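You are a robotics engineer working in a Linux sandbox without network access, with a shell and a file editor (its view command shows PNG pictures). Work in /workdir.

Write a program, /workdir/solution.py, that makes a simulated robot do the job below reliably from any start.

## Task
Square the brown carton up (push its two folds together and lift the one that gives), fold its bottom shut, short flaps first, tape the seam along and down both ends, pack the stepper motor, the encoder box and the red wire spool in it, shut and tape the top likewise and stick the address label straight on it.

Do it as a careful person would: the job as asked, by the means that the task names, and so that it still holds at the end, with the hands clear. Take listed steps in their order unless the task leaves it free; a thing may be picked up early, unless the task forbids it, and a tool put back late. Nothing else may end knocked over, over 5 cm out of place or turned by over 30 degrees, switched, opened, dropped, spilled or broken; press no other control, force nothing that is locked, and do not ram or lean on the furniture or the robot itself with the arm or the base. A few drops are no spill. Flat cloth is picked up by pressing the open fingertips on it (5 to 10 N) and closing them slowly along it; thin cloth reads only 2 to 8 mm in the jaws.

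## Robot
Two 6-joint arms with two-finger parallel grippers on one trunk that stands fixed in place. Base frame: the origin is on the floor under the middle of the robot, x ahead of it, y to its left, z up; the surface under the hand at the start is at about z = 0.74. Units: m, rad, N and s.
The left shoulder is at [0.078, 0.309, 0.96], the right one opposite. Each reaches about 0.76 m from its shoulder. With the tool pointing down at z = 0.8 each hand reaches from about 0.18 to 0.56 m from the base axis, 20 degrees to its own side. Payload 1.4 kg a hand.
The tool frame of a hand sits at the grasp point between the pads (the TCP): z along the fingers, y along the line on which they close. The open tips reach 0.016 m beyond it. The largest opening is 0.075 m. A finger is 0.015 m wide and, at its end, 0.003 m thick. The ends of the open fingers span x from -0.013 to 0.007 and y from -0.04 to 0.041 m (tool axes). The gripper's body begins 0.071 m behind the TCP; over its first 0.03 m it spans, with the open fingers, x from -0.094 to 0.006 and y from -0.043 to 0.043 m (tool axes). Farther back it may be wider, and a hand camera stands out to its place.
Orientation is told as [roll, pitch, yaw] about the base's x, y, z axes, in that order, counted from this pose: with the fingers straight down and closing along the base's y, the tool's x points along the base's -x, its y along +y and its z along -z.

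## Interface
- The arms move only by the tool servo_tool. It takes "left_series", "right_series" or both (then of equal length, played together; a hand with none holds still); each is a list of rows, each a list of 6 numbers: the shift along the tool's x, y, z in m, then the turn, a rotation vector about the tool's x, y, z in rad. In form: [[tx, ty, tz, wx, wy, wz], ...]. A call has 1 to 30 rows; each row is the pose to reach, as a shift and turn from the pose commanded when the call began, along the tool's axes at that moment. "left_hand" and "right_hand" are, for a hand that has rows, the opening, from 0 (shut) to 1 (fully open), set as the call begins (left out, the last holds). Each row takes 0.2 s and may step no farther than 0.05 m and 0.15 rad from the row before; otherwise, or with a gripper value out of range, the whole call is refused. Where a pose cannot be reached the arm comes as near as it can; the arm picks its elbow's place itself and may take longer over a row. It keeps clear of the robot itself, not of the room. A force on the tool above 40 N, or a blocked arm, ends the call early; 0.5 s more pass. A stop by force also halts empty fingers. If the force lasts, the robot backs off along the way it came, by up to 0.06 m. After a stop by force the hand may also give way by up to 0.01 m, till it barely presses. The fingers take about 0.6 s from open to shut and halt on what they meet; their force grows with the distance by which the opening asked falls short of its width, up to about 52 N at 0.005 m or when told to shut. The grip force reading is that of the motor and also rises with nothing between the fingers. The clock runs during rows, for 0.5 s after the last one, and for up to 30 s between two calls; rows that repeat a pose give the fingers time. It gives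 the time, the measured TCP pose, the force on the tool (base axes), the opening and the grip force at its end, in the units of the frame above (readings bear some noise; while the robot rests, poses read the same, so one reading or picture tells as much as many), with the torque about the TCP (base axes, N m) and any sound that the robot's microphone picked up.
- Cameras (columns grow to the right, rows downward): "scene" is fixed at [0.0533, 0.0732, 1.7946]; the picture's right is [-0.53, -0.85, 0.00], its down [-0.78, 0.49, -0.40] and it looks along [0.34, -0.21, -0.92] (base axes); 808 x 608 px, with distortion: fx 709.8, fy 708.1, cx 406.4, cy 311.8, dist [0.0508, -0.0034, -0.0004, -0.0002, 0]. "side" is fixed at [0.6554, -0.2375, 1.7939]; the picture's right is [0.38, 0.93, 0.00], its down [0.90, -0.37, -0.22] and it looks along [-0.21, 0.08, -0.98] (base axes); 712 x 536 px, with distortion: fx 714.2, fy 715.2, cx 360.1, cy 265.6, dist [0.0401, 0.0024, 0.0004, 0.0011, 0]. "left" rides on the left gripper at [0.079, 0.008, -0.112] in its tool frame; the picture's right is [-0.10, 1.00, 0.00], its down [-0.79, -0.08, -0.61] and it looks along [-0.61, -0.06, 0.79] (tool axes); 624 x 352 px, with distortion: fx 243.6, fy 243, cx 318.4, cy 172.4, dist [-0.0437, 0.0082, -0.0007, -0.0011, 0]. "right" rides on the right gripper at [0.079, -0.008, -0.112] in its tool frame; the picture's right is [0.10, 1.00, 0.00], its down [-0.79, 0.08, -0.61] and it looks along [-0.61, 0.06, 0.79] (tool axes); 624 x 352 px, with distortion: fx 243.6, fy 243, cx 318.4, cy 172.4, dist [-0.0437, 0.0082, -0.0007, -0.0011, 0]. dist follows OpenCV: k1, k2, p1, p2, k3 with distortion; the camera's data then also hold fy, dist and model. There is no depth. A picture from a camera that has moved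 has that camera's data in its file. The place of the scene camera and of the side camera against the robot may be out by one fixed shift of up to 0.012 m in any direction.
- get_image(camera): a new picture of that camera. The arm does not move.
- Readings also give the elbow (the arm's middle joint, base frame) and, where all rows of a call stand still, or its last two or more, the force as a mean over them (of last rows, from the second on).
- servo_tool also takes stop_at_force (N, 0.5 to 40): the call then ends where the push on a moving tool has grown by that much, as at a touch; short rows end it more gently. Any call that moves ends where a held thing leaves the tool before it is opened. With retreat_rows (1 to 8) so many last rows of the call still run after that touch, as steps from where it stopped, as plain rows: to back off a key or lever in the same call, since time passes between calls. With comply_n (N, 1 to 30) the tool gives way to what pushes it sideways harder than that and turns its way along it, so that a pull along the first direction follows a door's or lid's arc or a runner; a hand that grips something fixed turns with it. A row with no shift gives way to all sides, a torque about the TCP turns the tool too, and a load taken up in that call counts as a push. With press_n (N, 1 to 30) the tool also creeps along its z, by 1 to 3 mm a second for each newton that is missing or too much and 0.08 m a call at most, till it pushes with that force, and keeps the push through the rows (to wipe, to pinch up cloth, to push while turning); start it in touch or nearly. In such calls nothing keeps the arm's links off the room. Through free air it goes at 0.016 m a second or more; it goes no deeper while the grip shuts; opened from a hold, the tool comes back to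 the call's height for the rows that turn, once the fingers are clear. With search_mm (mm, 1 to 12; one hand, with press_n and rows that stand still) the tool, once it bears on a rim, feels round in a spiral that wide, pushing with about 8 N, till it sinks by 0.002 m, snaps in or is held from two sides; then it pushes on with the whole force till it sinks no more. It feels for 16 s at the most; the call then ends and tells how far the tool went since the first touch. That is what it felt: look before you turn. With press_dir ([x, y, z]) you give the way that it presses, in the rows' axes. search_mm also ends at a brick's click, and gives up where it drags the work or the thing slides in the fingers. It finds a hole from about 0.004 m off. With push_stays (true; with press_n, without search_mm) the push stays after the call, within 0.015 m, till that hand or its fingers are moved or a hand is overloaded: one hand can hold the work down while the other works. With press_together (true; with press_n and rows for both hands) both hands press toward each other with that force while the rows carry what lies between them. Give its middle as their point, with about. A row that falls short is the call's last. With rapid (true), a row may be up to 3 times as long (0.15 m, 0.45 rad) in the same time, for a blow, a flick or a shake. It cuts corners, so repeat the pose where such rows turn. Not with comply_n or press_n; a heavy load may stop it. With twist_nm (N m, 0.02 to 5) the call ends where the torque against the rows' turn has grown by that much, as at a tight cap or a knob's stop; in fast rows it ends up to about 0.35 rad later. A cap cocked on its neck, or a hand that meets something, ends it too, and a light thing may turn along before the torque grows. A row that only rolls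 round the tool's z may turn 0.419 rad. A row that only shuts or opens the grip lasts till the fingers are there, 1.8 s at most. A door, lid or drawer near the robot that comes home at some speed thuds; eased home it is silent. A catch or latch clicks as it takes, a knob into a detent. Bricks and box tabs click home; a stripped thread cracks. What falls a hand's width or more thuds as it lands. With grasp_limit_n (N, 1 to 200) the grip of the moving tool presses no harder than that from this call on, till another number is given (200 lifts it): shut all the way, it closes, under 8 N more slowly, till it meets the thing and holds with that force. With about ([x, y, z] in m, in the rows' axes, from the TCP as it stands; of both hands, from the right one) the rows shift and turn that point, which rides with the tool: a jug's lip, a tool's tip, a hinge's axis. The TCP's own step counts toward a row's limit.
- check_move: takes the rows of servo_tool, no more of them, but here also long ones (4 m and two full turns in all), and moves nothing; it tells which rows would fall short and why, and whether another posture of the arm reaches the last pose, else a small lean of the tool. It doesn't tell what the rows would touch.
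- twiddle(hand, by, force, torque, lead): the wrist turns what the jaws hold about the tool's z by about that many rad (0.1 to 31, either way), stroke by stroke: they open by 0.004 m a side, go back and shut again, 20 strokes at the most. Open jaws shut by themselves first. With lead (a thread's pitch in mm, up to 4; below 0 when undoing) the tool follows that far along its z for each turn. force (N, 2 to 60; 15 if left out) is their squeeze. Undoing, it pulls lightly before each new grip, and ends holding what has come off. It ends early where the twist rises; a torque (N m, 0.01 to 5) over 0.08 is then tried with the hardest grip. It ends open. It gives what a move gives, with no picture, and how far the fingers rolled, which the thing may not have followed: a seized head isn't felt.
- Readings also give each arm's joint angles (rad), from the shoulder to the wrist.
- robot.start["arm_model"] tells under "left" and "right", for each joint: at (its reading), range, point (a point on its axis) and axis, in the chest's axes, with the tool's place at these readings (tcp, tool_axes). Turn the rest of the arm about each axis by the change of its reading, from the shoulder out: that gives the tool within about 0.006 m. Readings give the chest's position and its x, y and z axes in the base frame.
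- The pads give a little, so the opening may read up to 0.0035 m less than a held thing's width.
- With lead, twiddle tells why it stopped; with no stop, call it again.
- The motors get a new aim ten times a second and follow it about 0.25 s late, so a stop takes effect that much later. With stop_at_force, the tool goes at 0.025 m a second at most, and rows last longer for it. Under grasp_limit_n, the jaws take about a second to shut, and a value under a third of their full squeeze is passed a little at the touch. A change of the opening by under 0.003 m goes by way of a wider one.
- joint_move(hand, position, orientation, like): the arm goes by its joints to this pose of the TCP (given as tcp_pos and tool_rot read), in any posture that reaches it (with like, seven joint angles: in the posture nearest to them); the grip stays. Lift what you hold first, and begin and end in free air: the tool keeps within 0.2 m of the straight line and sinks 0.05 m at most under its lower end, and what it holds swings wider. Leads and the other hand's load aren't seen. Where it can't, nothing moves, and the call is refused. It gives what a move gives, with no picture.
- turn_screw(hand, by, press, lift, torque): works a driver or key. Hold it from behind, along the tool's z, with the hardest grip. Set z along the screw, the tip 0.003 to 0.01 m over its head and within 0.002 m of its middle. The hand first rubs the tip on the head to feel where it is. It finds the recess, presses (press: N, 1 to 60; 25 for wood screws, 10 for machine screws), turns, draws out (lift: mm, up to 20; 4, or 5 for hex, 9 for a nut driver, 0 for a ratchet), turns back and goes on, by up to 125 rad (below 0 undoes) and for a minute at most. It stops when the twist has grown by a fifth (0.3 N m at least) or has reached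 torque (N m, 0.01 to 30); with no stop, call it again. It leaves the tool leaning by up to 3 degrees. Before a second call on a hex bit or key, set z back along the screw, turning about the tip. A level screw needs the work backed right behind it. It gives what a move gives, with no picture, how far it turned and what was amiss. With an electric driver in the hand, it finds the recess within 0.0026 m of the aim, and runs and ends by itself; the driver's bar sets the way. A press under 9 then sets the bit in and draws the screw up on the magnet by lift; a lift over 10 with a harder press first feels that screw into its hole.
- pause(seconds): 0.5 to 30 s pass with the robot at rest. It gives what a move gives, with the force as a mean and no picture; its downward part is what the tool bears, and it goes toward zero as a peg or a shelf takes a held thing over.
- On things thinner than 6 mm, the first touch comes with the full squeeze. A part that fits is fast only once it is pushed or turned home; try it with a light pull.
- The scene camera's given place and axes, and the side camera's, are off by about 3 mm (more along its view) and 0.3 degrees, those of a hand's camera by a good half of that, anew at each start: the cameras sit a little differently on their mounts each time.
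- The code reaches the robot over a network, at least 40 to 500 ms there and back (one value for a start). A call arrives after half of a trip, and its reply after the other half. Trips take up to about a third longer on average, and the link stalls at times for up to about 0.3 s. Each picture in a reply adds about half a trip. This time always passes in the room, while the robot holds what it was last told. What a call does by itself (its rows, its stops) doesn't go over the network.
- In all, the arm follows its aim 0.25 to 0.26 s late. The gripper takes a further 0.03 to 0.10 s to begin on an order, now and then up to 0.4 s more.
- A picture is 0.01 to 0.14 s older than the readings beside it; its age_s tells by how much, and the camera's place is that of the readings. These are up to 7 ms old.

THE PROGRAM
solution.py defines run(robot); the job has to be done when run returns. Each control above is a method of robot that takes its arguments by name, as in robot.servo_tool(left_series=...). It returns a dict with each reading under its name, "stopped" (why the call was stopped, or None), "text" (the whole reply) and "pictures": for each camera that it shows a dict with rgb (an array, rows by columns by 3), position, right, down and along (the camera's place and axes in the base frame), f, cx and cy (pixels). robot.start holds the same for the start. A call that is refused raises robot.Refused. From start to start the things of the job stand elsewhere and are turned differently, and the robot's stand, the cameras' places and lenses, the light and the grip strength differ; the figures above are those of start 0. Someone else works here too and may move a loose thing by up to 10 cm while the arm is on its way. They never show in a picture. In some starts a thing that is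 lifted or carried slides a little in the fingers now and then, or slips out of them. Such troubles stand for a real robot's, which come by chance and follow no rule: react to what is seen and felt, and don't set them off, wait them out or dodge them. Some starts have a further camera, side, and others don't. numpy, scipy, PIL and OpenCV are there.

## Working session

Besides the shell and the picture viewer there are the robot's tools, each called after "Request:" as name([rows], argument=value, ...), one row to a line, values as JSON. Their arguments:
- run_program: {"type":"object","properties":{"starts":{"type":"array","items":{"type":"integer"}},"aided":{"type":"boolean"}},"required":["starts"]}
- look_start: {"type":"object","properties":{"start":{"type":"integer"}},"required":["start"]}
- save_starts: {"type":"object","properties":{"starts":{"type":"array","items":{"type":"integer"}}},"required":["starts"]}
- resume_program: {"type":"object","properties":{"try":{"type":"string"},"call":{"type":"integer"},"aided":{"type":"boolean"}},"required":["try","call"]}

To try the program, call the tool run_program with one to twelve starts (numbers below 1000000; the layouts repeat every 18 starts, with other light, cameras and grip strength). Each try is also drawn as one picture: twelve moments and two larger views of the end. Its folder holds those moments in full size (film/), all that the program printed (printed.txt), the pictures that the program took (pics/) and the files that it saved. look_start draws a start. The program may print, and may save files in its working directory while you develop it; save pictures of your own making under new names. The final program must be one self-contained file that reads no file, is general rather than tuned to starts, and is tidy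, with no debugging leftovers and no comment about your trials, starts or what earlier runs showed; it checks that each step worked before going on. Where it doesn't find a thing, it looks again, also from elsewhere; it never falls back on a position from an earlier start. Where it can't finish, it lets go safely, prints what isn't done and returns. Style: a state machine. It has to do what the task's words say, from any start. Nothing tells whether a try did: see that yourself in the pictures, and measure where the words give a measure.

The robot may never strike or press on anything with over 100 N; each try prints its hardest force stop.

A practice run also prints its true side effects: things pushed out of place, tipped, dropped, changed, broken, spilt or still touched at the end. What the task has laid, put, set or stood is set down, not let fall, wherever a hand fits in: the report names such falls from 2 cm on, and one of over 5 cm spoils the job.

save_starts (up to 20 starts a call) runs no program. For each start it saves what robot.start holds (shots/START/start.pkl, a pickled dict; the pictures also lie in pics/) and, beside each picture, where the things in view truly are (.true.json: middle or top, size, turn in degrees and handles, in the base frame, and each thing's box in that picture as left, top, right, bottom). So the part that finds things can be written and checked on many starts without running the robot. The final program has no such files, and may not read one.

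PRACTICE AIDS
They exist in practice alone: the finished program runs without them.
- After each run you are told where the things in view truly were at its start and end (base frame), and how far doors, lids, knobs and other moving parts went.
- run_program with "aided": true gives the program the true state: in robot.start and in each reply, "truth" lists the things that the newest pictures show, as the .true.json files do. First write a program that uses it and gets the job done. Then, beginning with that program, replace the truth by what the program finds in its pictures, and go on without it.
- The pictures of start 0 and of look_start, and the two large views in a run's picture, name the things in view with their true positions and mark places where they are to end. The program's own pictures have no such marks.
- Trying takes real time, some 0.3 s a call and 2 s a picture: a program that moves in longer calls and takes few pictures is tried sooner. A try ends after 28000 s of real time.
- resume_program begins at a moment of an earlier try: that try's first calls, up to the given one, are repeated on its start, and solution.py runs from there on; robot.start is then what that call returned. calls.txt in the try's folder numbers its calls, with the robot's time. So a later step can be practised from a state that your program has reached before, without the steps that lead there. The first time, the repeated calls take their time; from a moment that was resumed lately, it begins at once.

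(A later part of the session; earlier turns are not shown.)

```bash
cd /workdir; cat src/plan.py src/see.py src/dev.py
```

```text
# The hand as balls in the tool frame: x, y, z, radius, and the share of the opening by which the ball moves along y.
FINGER = [(-.004, .013, .003), (.004, .013, .003), (.003, -.002, .004), (-.016, -.002, .004), (0, -.022, .007),
          (-.03, -.02, .006), (-.004, -.045, .011), (-.03, -.045, .011), (-.06, -.045, .008), (-.085, -.052, .008)]
HAND = np.array([(x, s * r, z, r, s / 2) for x, z, r in FINGER for s in (-1, 1)]
                + [(x, y, -.071, .014, 0) for x in (-.083, -.045, -.005) for y in (-.032, 0, .032)]
                + [(-.044, 0, z, .032, 0) for z in (-.1, -.135, -.166)]
                + [(.025, 0, -.085, .008, 0), (.052, 0, -.1, .008, 0), (.085, 0, -.117, .022, 0)])
LINK_RADII = V(.036, .036, .04, .035, .035, .035, .04)
NO_LOAD = np.zeros((0, 4))


def box(T, *half):
    return inv(T), V(*half)


TRUNK = [box(frame([0, 0, .8]), .125, .42, .07), box(frame([-.02, 0, 1.3]), .06, .06, .6)]
TABLE_TOP = box(frame([.6, -.2, TABLE - .05]), .5, 1, .05)


def distances(points, boxes):
    """From each point to the nearest obstacle: a box, or a set of balls."""
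    least = np.full(points.shape[:-1], 1.0)
    for where, size in boxes:
        if len(size) == 3:
            d = np.abs(apply(where, points)) - size
            least = np.minimum(least, np.linalg.norm(np.maximum(d, 0), axis=-1) + np.minimum(d.max(-1), 0))
        else:
            least = np.minimum(least, (cdist(points.reshape(-1, 3), where) - size).min(1).reshape(least.shape))
    return least


def orientations(yaws, tilts, rolls):
    return np.array([tilted(rad(y), rad(t), rad(r)) for y in yaws for t in tilts for r in rolls])


ANY_WAY = orientations(range(-180, 180, 15), range(10, 81, 10), range(-180, 180, 20))


class Limb:
    """An arm with its hand at some opening and what that carries, as balls."""

    def __init__(self, arm, opening=0.0, load=NO_LOAD):
        self.arm = arm
        self.local = np.r_[HAND[:, :3] + np.outer(HAND[:, 4] * opening, EY), load[:, :3]]
        self.radii = np.r_[HAND[:, 3], load[:, 3], LINK_RADII]
        # The farther a ball lies from the fingertips, the more room it should keep.
        self.room = np.full(len(self.radii), 0.02)
        self.room[:len(HAND)] = np.clip(0.25 * np.hypot(HAND[:, 0], HAND[:, 2] - .016) - 0.002, 0.003, 0.02)
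        self.tips = np.r_[HAND[:, 2] > -.01, [True] * len(load), [False] * len(LINK_RADII)]

    def balls(self, q):
        poses, (_, _, hinge, wrist) = self.arm.pose(q), self.arm.joints(q)
        hand = np.einsum('nij,mj->nmi', poses[:, :3, :3], self.local) + poses[:, None, :3, 3]
        out = np.stack([np.cos(q[:, 0]), np.sin(q[:, 0]), 0 * q[:, 0]], -1)
        motor, fore = (out * np.sin(a)[:, None] + EZ * np.cos(a)[:, None] for a in (q[:, 1:4].sum(1) - math.pi / 2, q[:, 1] + q[:, 2]))
        links = [wrist + .03 * motor, wrist + .06 * motor] + [hinge - d * fore for d in (0, .06, .12, .18, .24)]
        return np.concatenate([hand, np.stack(links, 1)], 1)

    def body(self, q):
        """The arm in this posture as an obstacle."""
        return self.balls(q[None])[0], self.radii

    def clearance(self, q, boxes):
        return distances(self.balls(q), boxes) - self.radii

    def rate(self, poses, boxes, touching=True):
        """Joint angles and a mark for each pose: 1 is ample room in the joints and round the hand, 0 is none."""
        q, room = self.arm.solve(np.reshape(poses, (-1, 4, 4)))
        mark = np.minimum(room / 0.3, 1)
        ok = mark > -0.5
        if ok.any() and boxes:
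            free = self.clearance(q[ok], boxes) / self.room
            mark[ok] = np.minimum(mark[ok], free[:, ~self.tips if touching else slice(None)].min(1))
        return q, mark

    def chain(self, stations, keep=250):
        """One pose from each station (poses, boxes), so that all are well marked and the joints move little."""
        cost, chains, before = V(0), [[]], None
        for poses, boxes in stations:
            q, mark = self.rate(poses, boxes)
            own = 3 * (1 - mark) ** 2
            top = np.argsort(own, kind='stable')[:max(keep, np.sum(mark > 0.6))]
            total = cost[:, None] + (np.zeros(len(top)) if before is None else ((before[:, None] - q[top]) ** 2).sum(-1))
            chains = [chains[j] + [(poses[i], mark[i])] for i, j in zip(top, total.argmin(0))]
            cost, before = total.min(0) + own[top], q[top]
        chain = chains[int(cost.argmin())]
        return [T for T, _ in chain], min(m for _, m in chain)

    def route(self, start, goal, boxes):
        """Sets of joint angles that lead from start to goal well clear of the obstacles."""
        ends = np.minimum(self.clearance(np.array([start, goal]), boxes), 0.03)

        def cost(a, b):
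            a, b = np.broadcast_arrays(a, b)
            q = a[..., None, :] + np.linspace(0, 1, 12)[:, None] * (b - a)[..., None, :]
            q = q.reshape(-1, 6)
            away = [np.linalg.norm((q - end) * [.5, .5, .4, .2, .2, .1], axis=1)[:, None] for end in (start, goal)]
            need = np.minimum(np.minimum(ends[0] + 0.15 * away[0], ends[1] + 0.15 * away[1]), 0.03)
            lack = np.maximum(need - self.clearance(q, boxes), 0).max(1).reshape(a.shape[:-1] + (-1,)).max(-1)
            return np.linalg.norm((b - a) * [2, 2, 1.5, 1, 1, 1], axis=-1) + 1e4 * lack ** 2, lack

        def near(q):
            T = self.arm.pose(q)
            steps = [h * EZ - b * T[:3, 2] - r * level(q[0]) for h, b, r in (
                (.06, 0, 0), (.13, 0, 0), (.2, 0, .04), (0, .06, 0), (.06, .08, 0), (.06, 0, .08), (.13, 0, .1), (.25, .05, .1))]
            steps += [V(0, y, h) for y in (-.1, .1) for h in (.03, .14)]
            return np.r_[[q], self.arm.within(self.arm.solve(np.array([shifted(T, d) for d in steps]))[0])]
        if cost(start, goal)[1] < 0.004:
            return [goal]
        first, last = near(start), near(goal)
        for attempt in range(3):
            legs = cost(start, first[:, None]), cost(first[:, None], last), cost(last[None], goal)
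            total, lack = sum(c for c, _ in legs), np.maximum(np.maximum(legs[0][1], legs[1][1]), legs[2][1])
            i, j = np.unravel_index(total.argmin(), total.shape)
            if lack[i, j] < 0.012 + 0.006 * attempt:
                return [first[i], last[j], goal]
            shake = np.random.default_rng(attempt).normal(0, 0.35, (2, 16, 6))
            first, last = (np.r_[[q], self.arm.within(q + d)] for q, d in zip((first[i], last[j]), shake))
        raise Trouble('no free way for the arm')


def solid(T, *half):
    """Points along the edges of a box."""
    half = V(*half)
    points = []
    for k in range(3):
        along = np.linspace(-1, 1, 2 + int(half[k] / 0.02))
        points += [np.roll([t, a, b], k) for t in along for a in (-1, 1) for b in (-1, 1)]
    return apply(T, np.array(points) * half)


def drum(T, radius, half):
    """Points on the rims of a cylinder that stands along z."""
    a = np.linspace(0, 2 * math.pi, 25)[1:]
    return apply(T, [(radius * math.cos(t), radius * math.sin(t), z) for t in a for z in (-half, half)])


def own_hand(opening):
    """Fingers and body of the hand in its tool frame."""
    blade = [(.008, .017, .004), (-.009, .017, .004), (-.046, -.027, .014), (-.096, -.047, .024), (-.096, -.06, .024), (.008, -.06, .024)]
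    fingers = [np.array([(x, s * (opening / 2 + y), z) for x, z, thick in blade for y in (-.001, thick)]) for s in (-1, 1)]
    return fingers + [solid(frame([-.044, 0, -.069]), .052, .058, .014)]


def sample(image, uv):
    uv = np.asarray(uv, np.float32)
    return cv2.remap(image, uv[..., 0], uv[..., 1], cv2.INTER_LINEAR, borderMode=cv2.BORDER_REPLICATE)


class View:
    """A picture without its distortion, and what the robot itself hides in it."""

    def __init__(self, camera, picture, angles=None):
        self.camera, self.angles = camera, angles
        self.K = np.array([[picture['f'], 0, picture['cx']], [0, picture.get('fy', picture['f']), picture['cy']], [0, 0, 1]])
        dist = np.array(picture.get('dist', np.zeros(5)), float)
        self.rgb = cv2.undistort(picture['rgb'], self.K, dist)
        self.hidden = (cv2.undistort(np.full(self.rgb.shape[:2], 255, np.uint8), self.K, dist) < 250).astype(np.float32)
        self.hidden[[0, -1]] = self.hidden[:, [0, -1]] = 1
        self.pose = self.told = frame(picture['position'], np.array([picture['right'], picture['down'], picture['along']]).T)
        log = np.log(cv2.GaussianBlur(self.rgb.astype(np.float32), (0, 0), 0.6) + 4)
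        self.colour = np.dstack([log[..., 0] - log[..., 1], log[..., 1] - log[..., 2], log.mean(2)])

    def project(self, points):
        p = apply(inv(self.pose), points)
        return (p / np.maximum(p[..., 2:], 0.005)) @ self.K[:2].T, p[..., 2]

    def pull(self, points, normals):
        """By how many pixels along its normal each point's image moves for a metre of the point's own motion."""
        p = apply(inv(self.pose), points)
        g = normals * self.K.diagonal()[:2] / p[:, 2:]
        return np.c_[g, -(g * p[:, :2]).sum(1) / p[:, 2]] @ self.pose[:3, :3].T

    def hull(self, points):
        """The points of a convex part that make its outline, by number, and their pixels."""
        uv, depth = self.project(points)
        ahead = np.flatnonzero(depth > 0.015)
        if len(ahead) < 3:
            return ahead[:0], uv[:0]
        order = ahead[cv2.convexHull(uv[ahead].astype(np.float32), returnPoints=False)[:, 0]]
        return order, uv[order]

    def mask(self, parts):
        mask = np.zeros(self.hidden.shape, np.uint8)
        for uv in (self.hull(part)[1] for part in parts):
            if len(uv):
                cv2.fillConvexPoly(mask, np.round(16 * uv).astype(np.int32), 1, shift=4)
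        return mask

    def hide(self, parts, margin=3):
        self.hidden = np.maximum(self.hidden, cv2.dilate(self.mask(parts), np.ones((2 * margin + 1,) * 2)))

    def hide_balls(self, centres, radii):
        for (u, v), depth, radius in zip(*self.project(centres), radii):
            if depth > 2 * radius and abs(u) + abs(v) < 3000:
                cv2.circle(self.hidden, (int(u), int(v)), int(self.K[0, 0] * (radius + 0.018) / depth), 1, -1)

    def outline(self, parts, spacing=5):
        """Places on the outline of the parts: as blends (i, j, t) of their points, with pixels and outward normals."""
        mask, found, first = self.mask(parts).astype(np.float32), [], 0
        for part in parts:
            order, uv = self.hull(part)
            if len(uv) >= 3:
                side = np.roll(uv, -1, 0) - uv
                length = np.maximum(np.linalg.norm(side, axis=1), 1e-6)
                ends = np.cumsum(length)
                along = np.arange(spacing / 2, ends[-1], spacing)
                k = np.searchsorted(ends, along)
                t = 1 - (ends[k] - along) / length[k]
                i, j = order[k], np.roll(order, -1)[k]
                depth = self.project(part)[1]
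                blend = t * depth[i] / (t * depth[i] + (1 - t) * depth[j])
                found.append(np.c_[first + i, first + j, blend, uv[k] + t[:, None] * side[k], side[k, ::-1] * [1, -1] / length[k, None]])
            first += len(part)
        found = np.concatenate(found + [np.zeros((0, 7))])
        if len(found):
            beyond = (found[:, 3:5] + 2.5 * found[:, 5:])[None]
            found = found[(sample(mask, beyond)[0] < 0.3) & (sample(self.hidden, found[None, :, 3:5])[0] == 0)]
        return found

    def borders(self, places, likeness, reach):
        """How far outwards from each place the thing really ends, and how plainly (0 to 1)."""
        width = max(3, reach // 4)
        steps = np.arange(-reach - width, reach + width + 1)
        uv = places[:, None, 3:5] + steps[:, None] * places[:, None, 5:]
        like, hidden = sample(likeness, uv), sample(self.hidden, uv)
        slope = np.arange(-width, width + 1)
        kernel = (-np.sign(slope) * (width + 1 - abs(slope))).astype(np.float32)[None]
        step = cv2.filter2D(like, -1, kernel / kernel.clip(0).sum())[:, width:-width]
        step *= cv2.blur(hidden, (2 * width + 1, 1))[:, width:-width] < 0.01
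        offsets = steps[width:-width]
        best = (step * (1 - 0.4 * (offsets / reach) ** 2)).argmax(1).clip(1, 2 * reach - 1)
        before, peak, after = (step[np.arange(len(step)), best + k] for k in (-1, 0, 1))
        fine = np.clip(0.5 * (after - before) / np.maximum(2 * peak - before - after, 1e-3), -1, 1)
        return offsets[best] + fine, np.clip(2.5 * (peak - 0.2), 0, 1)


class Eyes:
    """The cameras, and what has been learnt of their errors: offsets of the joints and of the mounts, twelve numbers a camera."""
    CAMERAS = ('left', 'right', 'scene', 'side')
    ON_HAND = np.r_[np.radians([1.2, .6, .7, 2.2, 1.4, 1.4]), [.002] * 3, [.0035] * 3]
    FIXED = np.r_[[1e-4] * 6, [.008] * 3, [.005] * 3]
    SLACK = {True: np.r_[[.0012] * 3, [.008] * 3], False: np.r_[[.0005] * 3, [.0005] * 3]}

    def __init__(self, bot):
        self.bot = bot
        self.fixed = [c for c in ('scene', 'side') if c in bot.robot.start['pictures']]
        self.errors = np.zeros(48)
        self.errors[[3, 15]] = rad(1.5)
        self.doubt = np.diag(np.r_[self.ON_HAND, self.ON_HAND, self.FIXED, self.FIXED] ** 2)
        self.mount = {}
        for side in SIDES:
            self.mount[side] = inv(bot.reading(side)) @ View(side, bot.robot.start['pictures'][side]).told
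            bot.offset[side] = self.errors[self.slot(side)][:6]

    def slot(self, camera):
        return slice(12 * self.CAMERAS.index(camera), 12 * self.CAMERAS.index(camera) + 12)

    def shoot(self, camera):
        bot = self.bot
        picture = bot.robot.get_image(camera=camera)['pictures'][camera]
        view = View(camera, picture, bot.read_angles(camera) if camera in SIDES else None)
        if camera in SIDES:
            view.hide([apply(bot.reading(camera), part) for part in own_hand(bot.opening(camera))])
        else:
            view.hide([solid(inv(T), *half) for T, half in TRUNK[:1]])
        view.pose = self.place(view, self.errors[self.slot(camera)])
        for side in SIDES:
            if side != camera:
                arm, q = bot.arm[side], bot.angles(side)
                shoulder, elbow = arm.joints(q)[:2]
                view.hide_balls(*Limb(arm, bot.opening(side)).body(q))
                view.hide_balls(np.linspace(shoulder - .08 * EZ, elbow, 9), [.045] * 9)
        return view

    def place(self, view, errors, slack=np.zeros(6)):
        """Where the camera truly was, given its errors."""
        pose = view.told
        if view.angles is not None:
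            arm = self.bot.arm[view.camera]
            pose = arm.pose(view.angles + errors[:6]) @ inv(arm.pose(view.angles)) @ pose
        pose = pose @ frame(errors[6:9], rot(errors[9:]))
        return frame(pose[:3, 3] + slack[:3], rot(slack[3:]) @ pose[:3, :3])

    def fit(self, views, shape, guess, spread, likeness, reaches=(24, 16, 10, 6, 4)):
        """The numbers, near their guess, with which the outlines of shape(numbers) lie on those in the views."""
        n = len(guess)
        prior = np.r_[guess, self.errors, np.zeros(6 * len(views))]
        weight = np.diag(np.r_[spread, np.ones(48), np.concatenate([self.SLACK[v.camera in SIDES] for v in views])] ** -2.0)
        weight[n:n + 48, n:n + 48] = np.linalg.inv(self.doubt)
        columns = [np.r_[np.arange(n, n + 48)[self.slot(v.camera)], n + 48 + 6 * k + np.arange(6)] for k, v in enumerate(views)]
        likes = [likeness(v) for v in views]
        x = prior.copy()
        for reach in reaches:
            parts = shape(x[:n])
            points = np.concatenate(parts)
            motion = np.stack([np.concatenate(shape(x[:n] + d)) - points for d in 1e-4 * np.eye(n)], -1) / 1e-4
            rows = []
            for view, own, like in zip(views, columns, likes):
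                view.pose, *nudged = (self.place(view, e[:12], e[12:]) for e in x[own] + 1e-5 * np.eye(19, 18, -1))
                places = view.outline(parts)
                if len(places):
                    i, j, t = places[:, 0].astype(int), places[:, 1].astype(int), places[:, 2:3]
                    p = (1 - t) * points[i] + t * points[j]
                    pull = view.pull(p, places[:, 5:])
                    J = np.zeros((len(p), len(x)))
                    J[:, :n] = np.einsum('pi,pin->pn', pull, (1 - t[..., None]) * motion[i] + t[..., None] * motion[j])
                    J[:, own] = np.stack([(pull * (apply(view.pose @ inv(T), p) - p)).sum(1) for T in nudged], 1) / 1e-5
                    rows.append((J, *view.borders(places, like, reach)))
            if not rows:
                return Fit(x[:n], 0.0, self.errors, self.doubt, V(*spread))
            J, offset, plain = (np.concatenate(column) for column in zip(*rows))
            change = np.zeros(len(x))
            for scale in np.geomspace(reach, max(0.7, reach / 6), 6):
                w = plain / (1 + ((J @ change - offset) / scale) ** 2) ** 2 / (3 * scale) ** 2
                information = (J.T * w) @ J + weight
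                change = np.linalg.solve(information, (J.T * w) @ offset - weight @ (x - prior))
            x += change
        for view, own in zip(views, columns):
            view.pose = self.place(view, x[own][:12], x[own][12:])
        good = (np.abs(J @ change - offset) < 2) & (plain > 0.2)
        doubt = np.linalg.inv(information)
        return Fit(x[:n], good.sum() / max(len(good), 20), x[n:n + 48], doubt[n:n + 48, n:n + 48], np.sqrt(doubt.diagonal()[:n]))

    def learn(self, fit):
        self.errors, self.doubt = fit.errors, fit.doubt
        for side in SIDES:
            self.bot.offset[side] = self.errors[self.slot(side)][:6]

    def vantage(self, side, target, Rs, distance):
        """Poses of the hand from which its camera sees the target in the free band above the fingers."""
        camera = self.mount[side]
        ahead = camera[:3, 3] + distance * camera[:3, :3] @ unit(V(0, -0.38, 1))
        return frame(target - Rs @ ahead, Rs)


Fit = namedtuple('Fit', 'numbers share errors doubt spread')


def like_card(view):
    """Cardboard is warmer than all that lies around it."""
    warmth = view.colour[..., 0] + view.colour[..., 1]
    return np.clip(warmth / 0.45, -0.5, 2.2) - 3 * np.clip(view.colour[..., 0] - view.colour[..., 1] - 0.15, 0, 0.3)


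import os, sys, time, pickle, glob, traceback
np.set_printoptions(precision=3, suppress=True, linewidth=220)
FROM = None
try: START = int(os.getcwd().split('start')[-1])
except ValueError: START = -1
say = print
if START >= 0:
    LOG = open('log.txt', 'w', buffering=1)
    def print(*a, **k): say(*a, file=LOG, **k)
class Rec:
    def __init__(self, robot):
        self.r = robot; self.start = robot.start; self.Refused = robot.Refused; self.n = 0; self.truth = {}; self.pics = []; self.saves = []; self.log = {}; self.bot = None
        self.take(robot.start)
    def take(self, r):
        self.fresh = {x['name'].replace('brown carton ', ''): x for x in r.get('truth') or []}
        self.truth.update(self.fresh)
    def __getattr__(self, k):
        f = getattr(self.r, k)
        def g(**kw):
            r = f(**kw); self.n += 1; self.take(r)
            self.log[self.n] = dict(now={a: v for a, v in (self.bot.now if k == 'get_image' else r).items() if a not in ('pictures', 'truth')}, truth=dict(self.truth), fresh=list(self.fresh), offset={s: o.copy() for s, o in self.bot.offset.items()})
            if k == 'get_image': self.pics.append((self.n, kw['camera'], getattr(self.bot, 'tag', '')))
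            if r.get('stopped'): print('#%d STOPPED %s' % (self.n, r['stopped']))
            for line in r.get('text', '').split('\n'):
                if 'out of reach' in line or 'would meet' in line or ('heard' in line and 'rip' not in line): print('#%d NOTE %s' % (self.n, line[:160]))
            return r
        return g
    def save(self):
        pickle.dump(dict(log=self.log, start=self.start0, pics=self.pics, saves=self.saves), open('state.pkl', 'wb'))
def cs(b):
    T = b.robot.fresh; s = ''
    c = T.get('brown carton')
    if c: s += 'C%s y%d t%d ' % (c['centre'], c['yaw'], c['tilt'])
    for n in sorted(T):
        if 'now' in T[n] and (n == 'right wall' or 'wall' not in n) and (abs(T[n]['now']) > 2 or 'wall' in n): s += ''.join(w[0] for w in n.split())[:2] + ':%d ' % T[n]['now']
    return s
def show(b, tag='', sides=SIDES, truth=True):
    s = '#%d %s t=%.0f' % (b.robot.n, tag, b.now['t'])
    for side in sides:
        s += ' | %s %s lag%s F%s g%.0f' % (side[0], b.pose(side)[:3, 3], np.round(b.lag(side) * 1e3).astype(int), np.round(b.now[side + '_force']).astype(int), b.opening(side) * 1e3)
    print(s + (' | ' + cs(b) if truth else ''))
def describe(T):
    z = T[:3, 2]; y = heading(z); t = math.acos(-z[2]); r = rotvec(tilted(y, t).T @ T[:3, :3])[2]
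    return '(%d %d %d)' % (deg(y), deg(t), deg(r))
def true_flat(T):
    bw, lw = T['back wall'], T['left wall']; u = unit((np.array(bw['pivot']) - lw['pivot']) * [1, 1, 0]); C = np.array(bw['pivot']) - .19 * u
    return V(C[0], C[1], heading(-u))
def true_box(T):
    """carton frame: x right wall -> left wall, y front -> back, z bottom -> top"""
    f = np.array(T['brown carton']['centre']); B = np.array(T['right wall']['pivot']); z = -unit(T['right wall']['axis'])
    k = np.array(T['back wall']['centre'])
    x = unit(np.array(T['left wall']['pivot']) - T['back wall']['pivot']); x = unit(x - z * (z @ x))
    return frame((f + k) / 2, np.column_stack([x, np.cross(z, x), z]))
```

```bash
cd /workdir; cat exp/s1.py tools/base.py tools/sim.py tools/lay.py mk.sh; cat exp/lib.py
```

```text
def run(robot):
    rec = Rec(robot); rec.start0 = {k: v for k, v in robot.start.items() if k != 'pictures'}
    b = Bot(rec); rec.bot = b; eyes = Eyes(b); t0 = time.time()
    try: main(b, eyes)
    except Exception: print(traceback.format_exc()); say('FAILED')
    finally: rec.save(); print('real %.0f s, sim %.0f' % (time.time() - t0, b.now['t']))
SAFE = TRUNK + [box(frame([.65, -.2, .7]), .5, 1, .125), box(frame([.85, -.25, .9]), .3, .35, .11)]
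def main(b, eyes):
    def obst(side): return SAFE + [Limb(b.arm[OTHER[side]], OPEN).body(b.angles(OTHER[side]))]
    def travel(side, q): b.swing({side: Limb(b.arm[side], OPEN).route(b.angles(side), q, obst(side))}, rest=1)
    def look(side, target, dist, way=None):
        P = np.concatenate([eyes.vantage(side, target, ANY_WAY, d) for d in dist])
        ray = target - (P @ eyes.mount[side])[:, :3, 3]; slope = np.arccos(-ray[:, 2] / np.linalg.norm(ray, axis=1))
        P, slope = P[slope < 1.1], slope[slope < 1.1]
        q, m = Limb(b.arm[side], OPEN).rate(P, obst(side), False)
        cost = 6 * (1 - m) ** 2 + 2 * slope ** 2 + (0.05 * ((q - b.angles(side)) ** 2).sum(1) if way is None else ((q[:, 3:] - np.radians(way)) ** 2).sum(1))
        i = cost.argmin(); print(side[0], describe(P[i]), np.degrees(q[i]).round(), '%.2f slope %d' % (m[i], deg(slope[i])))
        travel(side, q[i]); return eyes.shoot(side)
    park = {s: b.arm[s].solve(tip_at(V(.25, .48 * OUT[s], .98), tilted(rad(30) * OUT[s], rad(25))))[0] for s in SIDES}
    b.tag = 'survey'
    for t in ((.36, -.3), (.56, -.25), (.42, -.55)): look('right', V(*t, TABLE), (.42, .47))
    F = true_flat(b.robot.truth); C = V(F[0], F[1], TABLE)
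    b.tag = 'cal'
    for w in ((40, -45, 60), (10, 0, -90), (50, 35, 0)): look('right', C, (.28, .33), w)
    travel('right', park['right'])
    b.tag = 'fixed'
    for c in eyes.fixed: eyes.shoot(c)
    b.tag = 'survey'
    for t in ((.34, .05), (.58, .03)): look('left', V(*t, TABLE), (.42, .47))
    b.tag = 'cal'
    for w in ((40, 35, -60), (10, 0, 90), (50, -35, 0)): look('left', C, (.28, .33), w)
import os,sys,glob,pickle,json,time
for f in ('kin','bot','plan','see'): exec(open('/workdir/src/%s.py'%f).read())
np.set_printoptions(precision=3,suppress=True,linewidth=220)
class Fake:
    Refused=KeyError
    def __init__(s,start): s.start=start
def shot(s): return pickle.load(open(f'/workdir/shots/{s}/start.pkl','rb'))
def describe(T):
    z = T[:3, 2]; y = heading(z); t = math.acos(-z[2]); r = rotvec(tilted(y, t).T @ T[:3, :3])[2]
    return '(%d %d %d)' % (deg(y), deg(t), deg(r))
def draw(view,parts,col=(0,255,0),im=None,gain=None):
    if im is None:
        im=view.rgb[:,:,::-1].astype(np.float32); im=np.clip(im*(gain or 130/im.mean()),0,255); im[view.hidden>0]=im[view.hidden>0]*.7+[60,0,0]; im=im.astype(np.uint8).copy()
    if len(parts):
        for p in view.outline(parts,3): cv2.circle(im,(int(round(p[3])),int(round(p[4]))),0,col,-1)
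    return im
def sheet(ims,cols,scale=1,name='/workdir/v/a.png'):
    h=max(i.shape[0] for i in ims); w=max(i.shape[1] for i in ims)
    ims=[cv2.copyMakeBorder(i,0,h-i.shape[0],0,w-i.shape[1],0) for i in ims]; ims+=[ims[0]*0]*(-len(ims)%cols)
    cv2.imwrite(name,cv2.resize(np.vstack([np.hstack(ims[i:i+cols]) for i in range(0,len(ims),cols)]),None,fx=scale,fy=scale,interpolation=cv2.INTER_AREA if scale<1 else cv2.INTER_CUBIC))
def label(im,t): return cv2.putText(im,str(t),(3,16),0,.6,(0,255,255),2)
exec(open('/workdir/src/dev.py').read())
class Replay:
    """Rebuilds the views of a try: r=Replay(30,9); r.views(tag)"""
    Refused=KeyError
    def __init__(s,n,start=None):
        s.dir=glob.glob('/workdir/runs/%03d_start%s'%(n,'*' if start is None else start))[0]; s.d=pickle.load(open(s.dir+'/state.pkl','rb'))
        s.no=int(s.dir.split('start')[-1]); s.files=sorted(f for f in glob.glob(s.dir+'/pics/*.png') if '/000_' not in f)
        s.start=dict(s.d['start']); s.start['pictures']=s.d.get('pictures') or {f.split('_')[-1][:-4]:s.load(f) for f in glob.glob(s.dir+'/pics/000_*.png')}
        s.bot=Bot(s); s.eyes=Eyes(s.bot); s.truth=s.d['log'][max(s.d['log'])]['truth']
    def load(s,f):
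        c=json.load(open(f[:-4]+'.json')); c['rgb']=cv2.imread(f)[:,:,::-1].copy(); return c
    def get_image(s,camera): return dict(pictures={camera:s.load(s.file)})
    def view(s,k):
        n,cam,tag=s.d['pics'][k]; s.file=s.files[k]; assert cam in s.file.split('/')[-1]
        s.bot.now=s.d['log'][n]['now']; v=s.eyes.shoot(cam); v.n=n; v.tag=tag; v.truth=s.d['log'][n]['truth']; return v
    def views(s,*tags): return [s.view(k) for k,p in enumerate(s.d['pics']) if not tags or p[2] in tags]
# kinematic stand-in for the robot: checks that a script runs
exec(open('/workdir/solution.py').read())
import json
sys.path.insert(0,'/workdir/tools')
from lay import truth as _truth
class Sim:
    class Refused(Exception): pass
    def __init__(s,n):
        s.start=pickle.load(open(f'/workdir/shots/{n}/start.pkl','rb')); s.start['truth']=list(_truth(n).values()); s.now=dict(s.start); s.arm={k:Arm(s.start,k) for k in SIDES}
        s.T={k:frame(s.start[k+'_tcp_pos'],Rotation.from_euler('xyz',s.start[k+'_tool_rot']).as_matrix()@R_DOWN) for k in SIDES}
        s.K={k:inv(s.T[k])@View(k,s.start['pictures'][k]).told for k in SIDES}
    def servo_tool(s,**a):
        s.now=dict(s.now); s.now['stopped']=None; s.now['text']=''
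        for k in SIDES:
            if k+'_series' not in a: continue
            P=[s.T[k]]+[s.T[k]@frame(r[:3],rot(r[3:])) for r in a[k+'_series']]
            for A,B in zip(P,P[1:]):
                d,w=gap(A,B)
                if d>.05 or w>.15: raise s.Refused('step %.3f %.3f'%(d,w))
            s.T[k]=P[-1]; q=s.arm[k].solve(P[-1])[0]; j=np.zeros(7); j[Arm.JOINTS]=q*s.arm[k].sign+[0,0,0,0,math.pi/2,0]
            s.now.update({k+'_tcp_pos':P[-1][:3,3],k+'_tool_rot':Rotation.from_matrix(P[-1][:3,:3]@R_DOWN).as_euler('xyz'),k+'_joint angles':j}); n=len(P)-1
            if k+'_hand' in a: s.now[k+'_finger_gap']=a[k+'_hand']*.075
        s.now['t']+=.2*n+.8; return s.now
    def get_image(s,camera):
        p=dict(s.start['pictures'][camera])
        if camera in SIDES: K=s.T[camera]@s.K[camera]; p.update(position=K[:3,3],right=K[:3,0],down=K[:3,1],along=K[:3,2])
        return dict(text='',stopped=None,pictures={camera:p})
if __name__=='__main__':
    for n in sys.argv[1:]:
        os.chdir('/tmp'); print('--- start',n); START=int(n); run(Sim(int(n)))
import json,glob,pickle,sys,numpy as np
def truth(s):
    T={}
    for f in glob.glob(f'/workdir/shots/{s}/pics/*.true.json'):
        for t in json.load(open(f))['things']: T[t['name']]=t
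    return T
#!/bin/bash
cd /workdir; cat src/kin.py src/bot.py src/plan.py src/see.py src/dev.py "$@" > solution.py; python3 -m py_compile solution.py && echo built
import itertools
def box_path(T0, T1, n=8, extra=0.012):
    out = []
    for t in np.linspace(0, 1, n + 1):
        T = between(T0, T1, t)
        low = lambda M: M[2, 3] - np.abs(M[2, :3]) @ V(0.1135, 0.0835, 0.1255)
        if 0 < t < 1:
            T[2, 3] += (1 - t) * low(T0) + t * low(T1) - low(T) + extra
        out.append(T)
    return out
def side_grasp(b, side, path, mindown=0.3):
    T0 = path[0]; x = T0[:3, 0] * np.sign(T0[1, 0]) * (1 if side == 'left' else -1)
    f = unit(np.cross(x, EZ)) * (1 if side == 'left' else -1)
    best = None; P = np.array(path)
    for be, ph, ro in itertools.product((15, 25, 35, 45), range(-20, 161, 15), (0, 180)):
        d = f * math.cos(rad(ph)) - EZ * math.sin(rad(ph))
        z = -x * math.cos(rad(be)) + d * math.sin(rad(be))
        if -z[2] < mindown: continue
        R = axes_zy(z, np.cross(x, d)) @ Rz(rad(ro))
        if R[:, 0] @ x < 0 or be <= 45:
            G = inv(T0) @ tip_at(T0[:3, 3] + x * 0.1135, R)
            m = b.arm[side].solve(P @ G)[1].min() - (0.2 if R[:, 0] @ x > 0 and be > 45 else 0)
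            if best is None or m > best[0]: best = (m, G, be, ph, ro)
    print(side, 'grasp margin %.0f' % deg(best[0]), best[2:])
    return best[1], T0[:3, :3].T @ x
def carry(b, T0, T1, squeeze=0.018, opening=0.05, pics=True):
    path = box_path(T0, T1)
    G = {s: side_grasp(b, s, path) for s in SIDES}
    at = lambda s, T, d: T @ shifted(G[s][0], G[s][1] * d)
    b.swing({s: [shifted(at(s, T0, 0.03), 0, 0, 0.1), at(s, T0, 0.03)] for s in SIDES}, grips={s: opening for s in SIDES}); show(b, 'pre')
    b.move({s: at(s, T0, -squeeze) for s in SIDES}, 0.05); show(b, 'squeezed')
    if pics: b.look('scene')
    b.move({s: [at(s, T, -squeeze) for T in path[1:5]] for s in SIDES}, 0.1); show(b, 'half')
    if pics: b.look('scene')
    b.move({s: [at(s, T, -squeeze) for T in path[5:]] for s in SIDES}, 0.1); show(b, 'down')
    if pics: b.look('scene')
    b.move({s: at(s, T1, 0.04) for s in SIDES}, 0.05); show(b, 'released')
    return G
def flap_tip(C, inward, half, a, rho=0.055, off=0.005):
    """C: centre of the rim (world), inward: unit vector"""
    return C - inward * half + rho * (inward * math.sin(a) + EZ * math.cos(a)) + off * (-inward * math.cos(a) + EZ * math.sin(a))
LONG, SHORT, FLAP, WALL = 0.11, 0.08, 0.08, 0.091
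def flap_frame(S, k, a):
    """k: 0 left end, 1 far side, 2 right end, 3 near side (S: x to the left end, z up). x: outward normal, z: along the flap"""
    return S @ frame(R=Rz(-k * math.pi / 2)) @ frame([SHORT if k % 2 else LONG, 0, 0], Ry(-a))
def stand_boxes(S, angles):
    h = S[2, 3] - 0.74; out = [box(frame([0.5, -0.2, 0.69]), 1, 1, 0.05)]
    for k, a in enumerate(angles):
        w = LONG if k % 2 else SHORT
        out += [box(flap_frame(S, k, 0) @ frame([.002, 0, -h / 2]), .002, w, h / 2), box(flap_frame(S, k, a) @ frame([.002, 0, FLAP / 2]), .002, w, FLAP / 2)]
    return out
def half_space(S, side, gapw=0.012):
    return box(S @ frame([(-0.5 + gapw) * (1 if side == 'left' else -1), 0, 0]), 0.5, 1, 1)
def over_edge(F, along, Rs, reach=0.022):
    """Poses whose closed fingers bear on the outside of the flap F near its free edge."""
    z = Rs[:, :, 2] @ F[:3, :3]
    flat = np.maximum(np.hypot(z[:, 0], z[:, 2]), 0.5)
    dip = np.arctan2(-z[:, 2], z[:, 0]) % (2 * math.pi)
    ok = (dip > rad(40)) & (dip < rad(235))
    d = np.minimum(dip, math.pi / 2)
    tips = np.stack([0.007 * np.sin(d) + reach * np.cos(d), along + 0 * d, FLAP + 0.007 * np.cos(d) - reach * np.sin(d)], -1)
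    return with_tip_at(apply(F, tips[ok]), Rs[ok])
def fold_stroke(arm, S, side, k, along, angles, others, extra=None, both=True):
    st = []
    for a in angles:
        fl = list(others); fl[k] = rad(max(a, 0))
        if both: fl[(k + 2) % 4] = fl[k]
        F = flap_frame(S, k, fl[k])
        if a < 0: F = F @ frame([0.03, 0, 0.01])
        st.append((over_edge(F, along, ANY_WAY), stand_boxes(S, fl) + ([half_space(S, side)] if extra is None else extra(a))))
    return best_chain(arm, st, 0)
def describe(T):
    z = T[:3, 2]; y = heading(z); t = math.acos(-z[2]); r = rotvec(tilted(y, t).T @ T[:3, :3])[2]
    return '(%d %d %d)' % (deg(y), deg(t), deg(r))
def stand(b, h):
    T = true_box(b); x = unit(T[:3, 0] * [1, 1, 0]); x = x * np.sign(x[1])
    return frame([T[0, 3], T[1, 3], h], Rz(heading(x)))
def settle(b, goals, n=2):
    for _ in range(n):
        b.move({s: shifted(b.aim[s], T[:3, 3] - b.pose(s)[:3, 3]) for s, T in goals.items()}, 0.1)
def rim_pose(S, side, y, t, yawoff, roll, g, d=0.027, dz=0.0, dx=0.0):
    """finger edge lying over the end rim; for the left hand it is the far (inner) finger"""
    sg = 1 if side == 'left' else -1
    R = S[:3, :3] @ tilted(math.pi * (sg > 0) + yawoff, t, roll)
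    c = V(0.007, g / 2, 0.016 - d)
    return frame(apply(S, [sg * (0.113 + dx), y, dz]) - R @ c, R)
def claw(S, side, psi, g, t=62, yawoff=0, y=0.035, d=0.025, dz=0.0, dx=0.0):
    sg = 1 if side == 'left' else -1
    R = S[:3, :3] @ tilted(math.pi * (sg > 0) - sg * rad(yawoff), rad(t), -sg * rad(psi))
    c = V(0.007, sg * (g / 2 + 0.005), 0.016 - d)
    return frame(apply(S, [sg * (0.113 + dx), y, dz]) - R @ c, R), c
def stroke(arm, S, k, along, angles, others, extra, ways=None):
    st = []
    for i, a in enumerate([angles[0]] + list(angles)):
        fl = list(others); fl[k] = rad(a)
        F = flap_frame(S, k, fl[k])
        if i == 0: F = F @ frame([0.03, 0, 0.005])
        st.append((over_edge(F, along, ANY_WAY if ways is None else ways), stand_boxes(S, fl) + extra))
    P, m = best_chain(arm, st, 0); print('stroke', k, '%.2f' % m, ''.join(describe(T) for T in P))
    return P
ROLLER = V(0.141, -0.0495, 0)
def gun_grasp(alpha, gx=-0.05, gz=-0.006):
    a = rad(alpha)
    return frame([gx, -0.017, gz], axes_zy(V(math.sin(a), 0, -math.cos(a)), -EY))
def gun_at(S, x, z, phi, y=0.0):
    c, s = math.cos(rad(phi)), math.sin(rad(phi))
    R = np.column_stack([(-c, 0, -s), (-s, 0, c), (0, 1, 0)])
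    return S @ frame(V(x, y, z) - R @ ROLLER, R)
TAPE_WAY = [(-.15, -.05, 80), (-.126, -.05, 80), (-.126, .012, 80), (-.1, .016, 75), (0, .016, 65), (.1, .016, 45), (.126, .012, 40), (.126, -.05, 40), (.126, -.05, 75)]
def tp(b, *keys):
    for k, v in b.robot.fresh.items():
        if any(w in k for w in keys): print('   ', {a: c for a, c in v.items() if a != 'box'})
def ltip(b, S, x, y, z, f=0, psi=0, t=48, off=15):
    T = tip_at(apply(S, [x, y, z]), S[:3, :3] @ tilted(math.pi + rad(off), rad(t), -rad(psi)))
    T = b.arm['left'].loaded(T, V(0, 0, -f)); check(b, 'left', [T], 'tip'); return T
def gun_aim(b, S, H, x, z, phi, fx=0, fz=0, y=0.0):
    T = b.arm['right'].loaded(gun_at(S, x, z, phi, y) @ H, np.array([V(0, 0, 4.2), S[:3, :3] @ V(fx, 0, fz)]), apply(inv(H), [V(.01, 0, 0), ROLLER]))
    check(b, 'right', [T], 'gun'); return T
def gshow(b, S, H, tag):
    G = inv(S) @ b.pose('right') @ inv(H); g = b.robot.fresh.get('red tape gun')
    print('#%d %s roller %s phi %.0f lean %.0f F%s%s | %s' % (b.robot.n, tag, apply(G, ROLLER), deg(math.atan2(-G[2, 0], -G[0, 0])), deg(G[2, 2]), np.round(S[:3, :3].T @ b.force('right')).astype(int),
          ' err %s' % np.round(1e3 * (apply(inv(S), g['centre']) - G[:3, 3])).astype(int) if g else '', cs(b)))
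```

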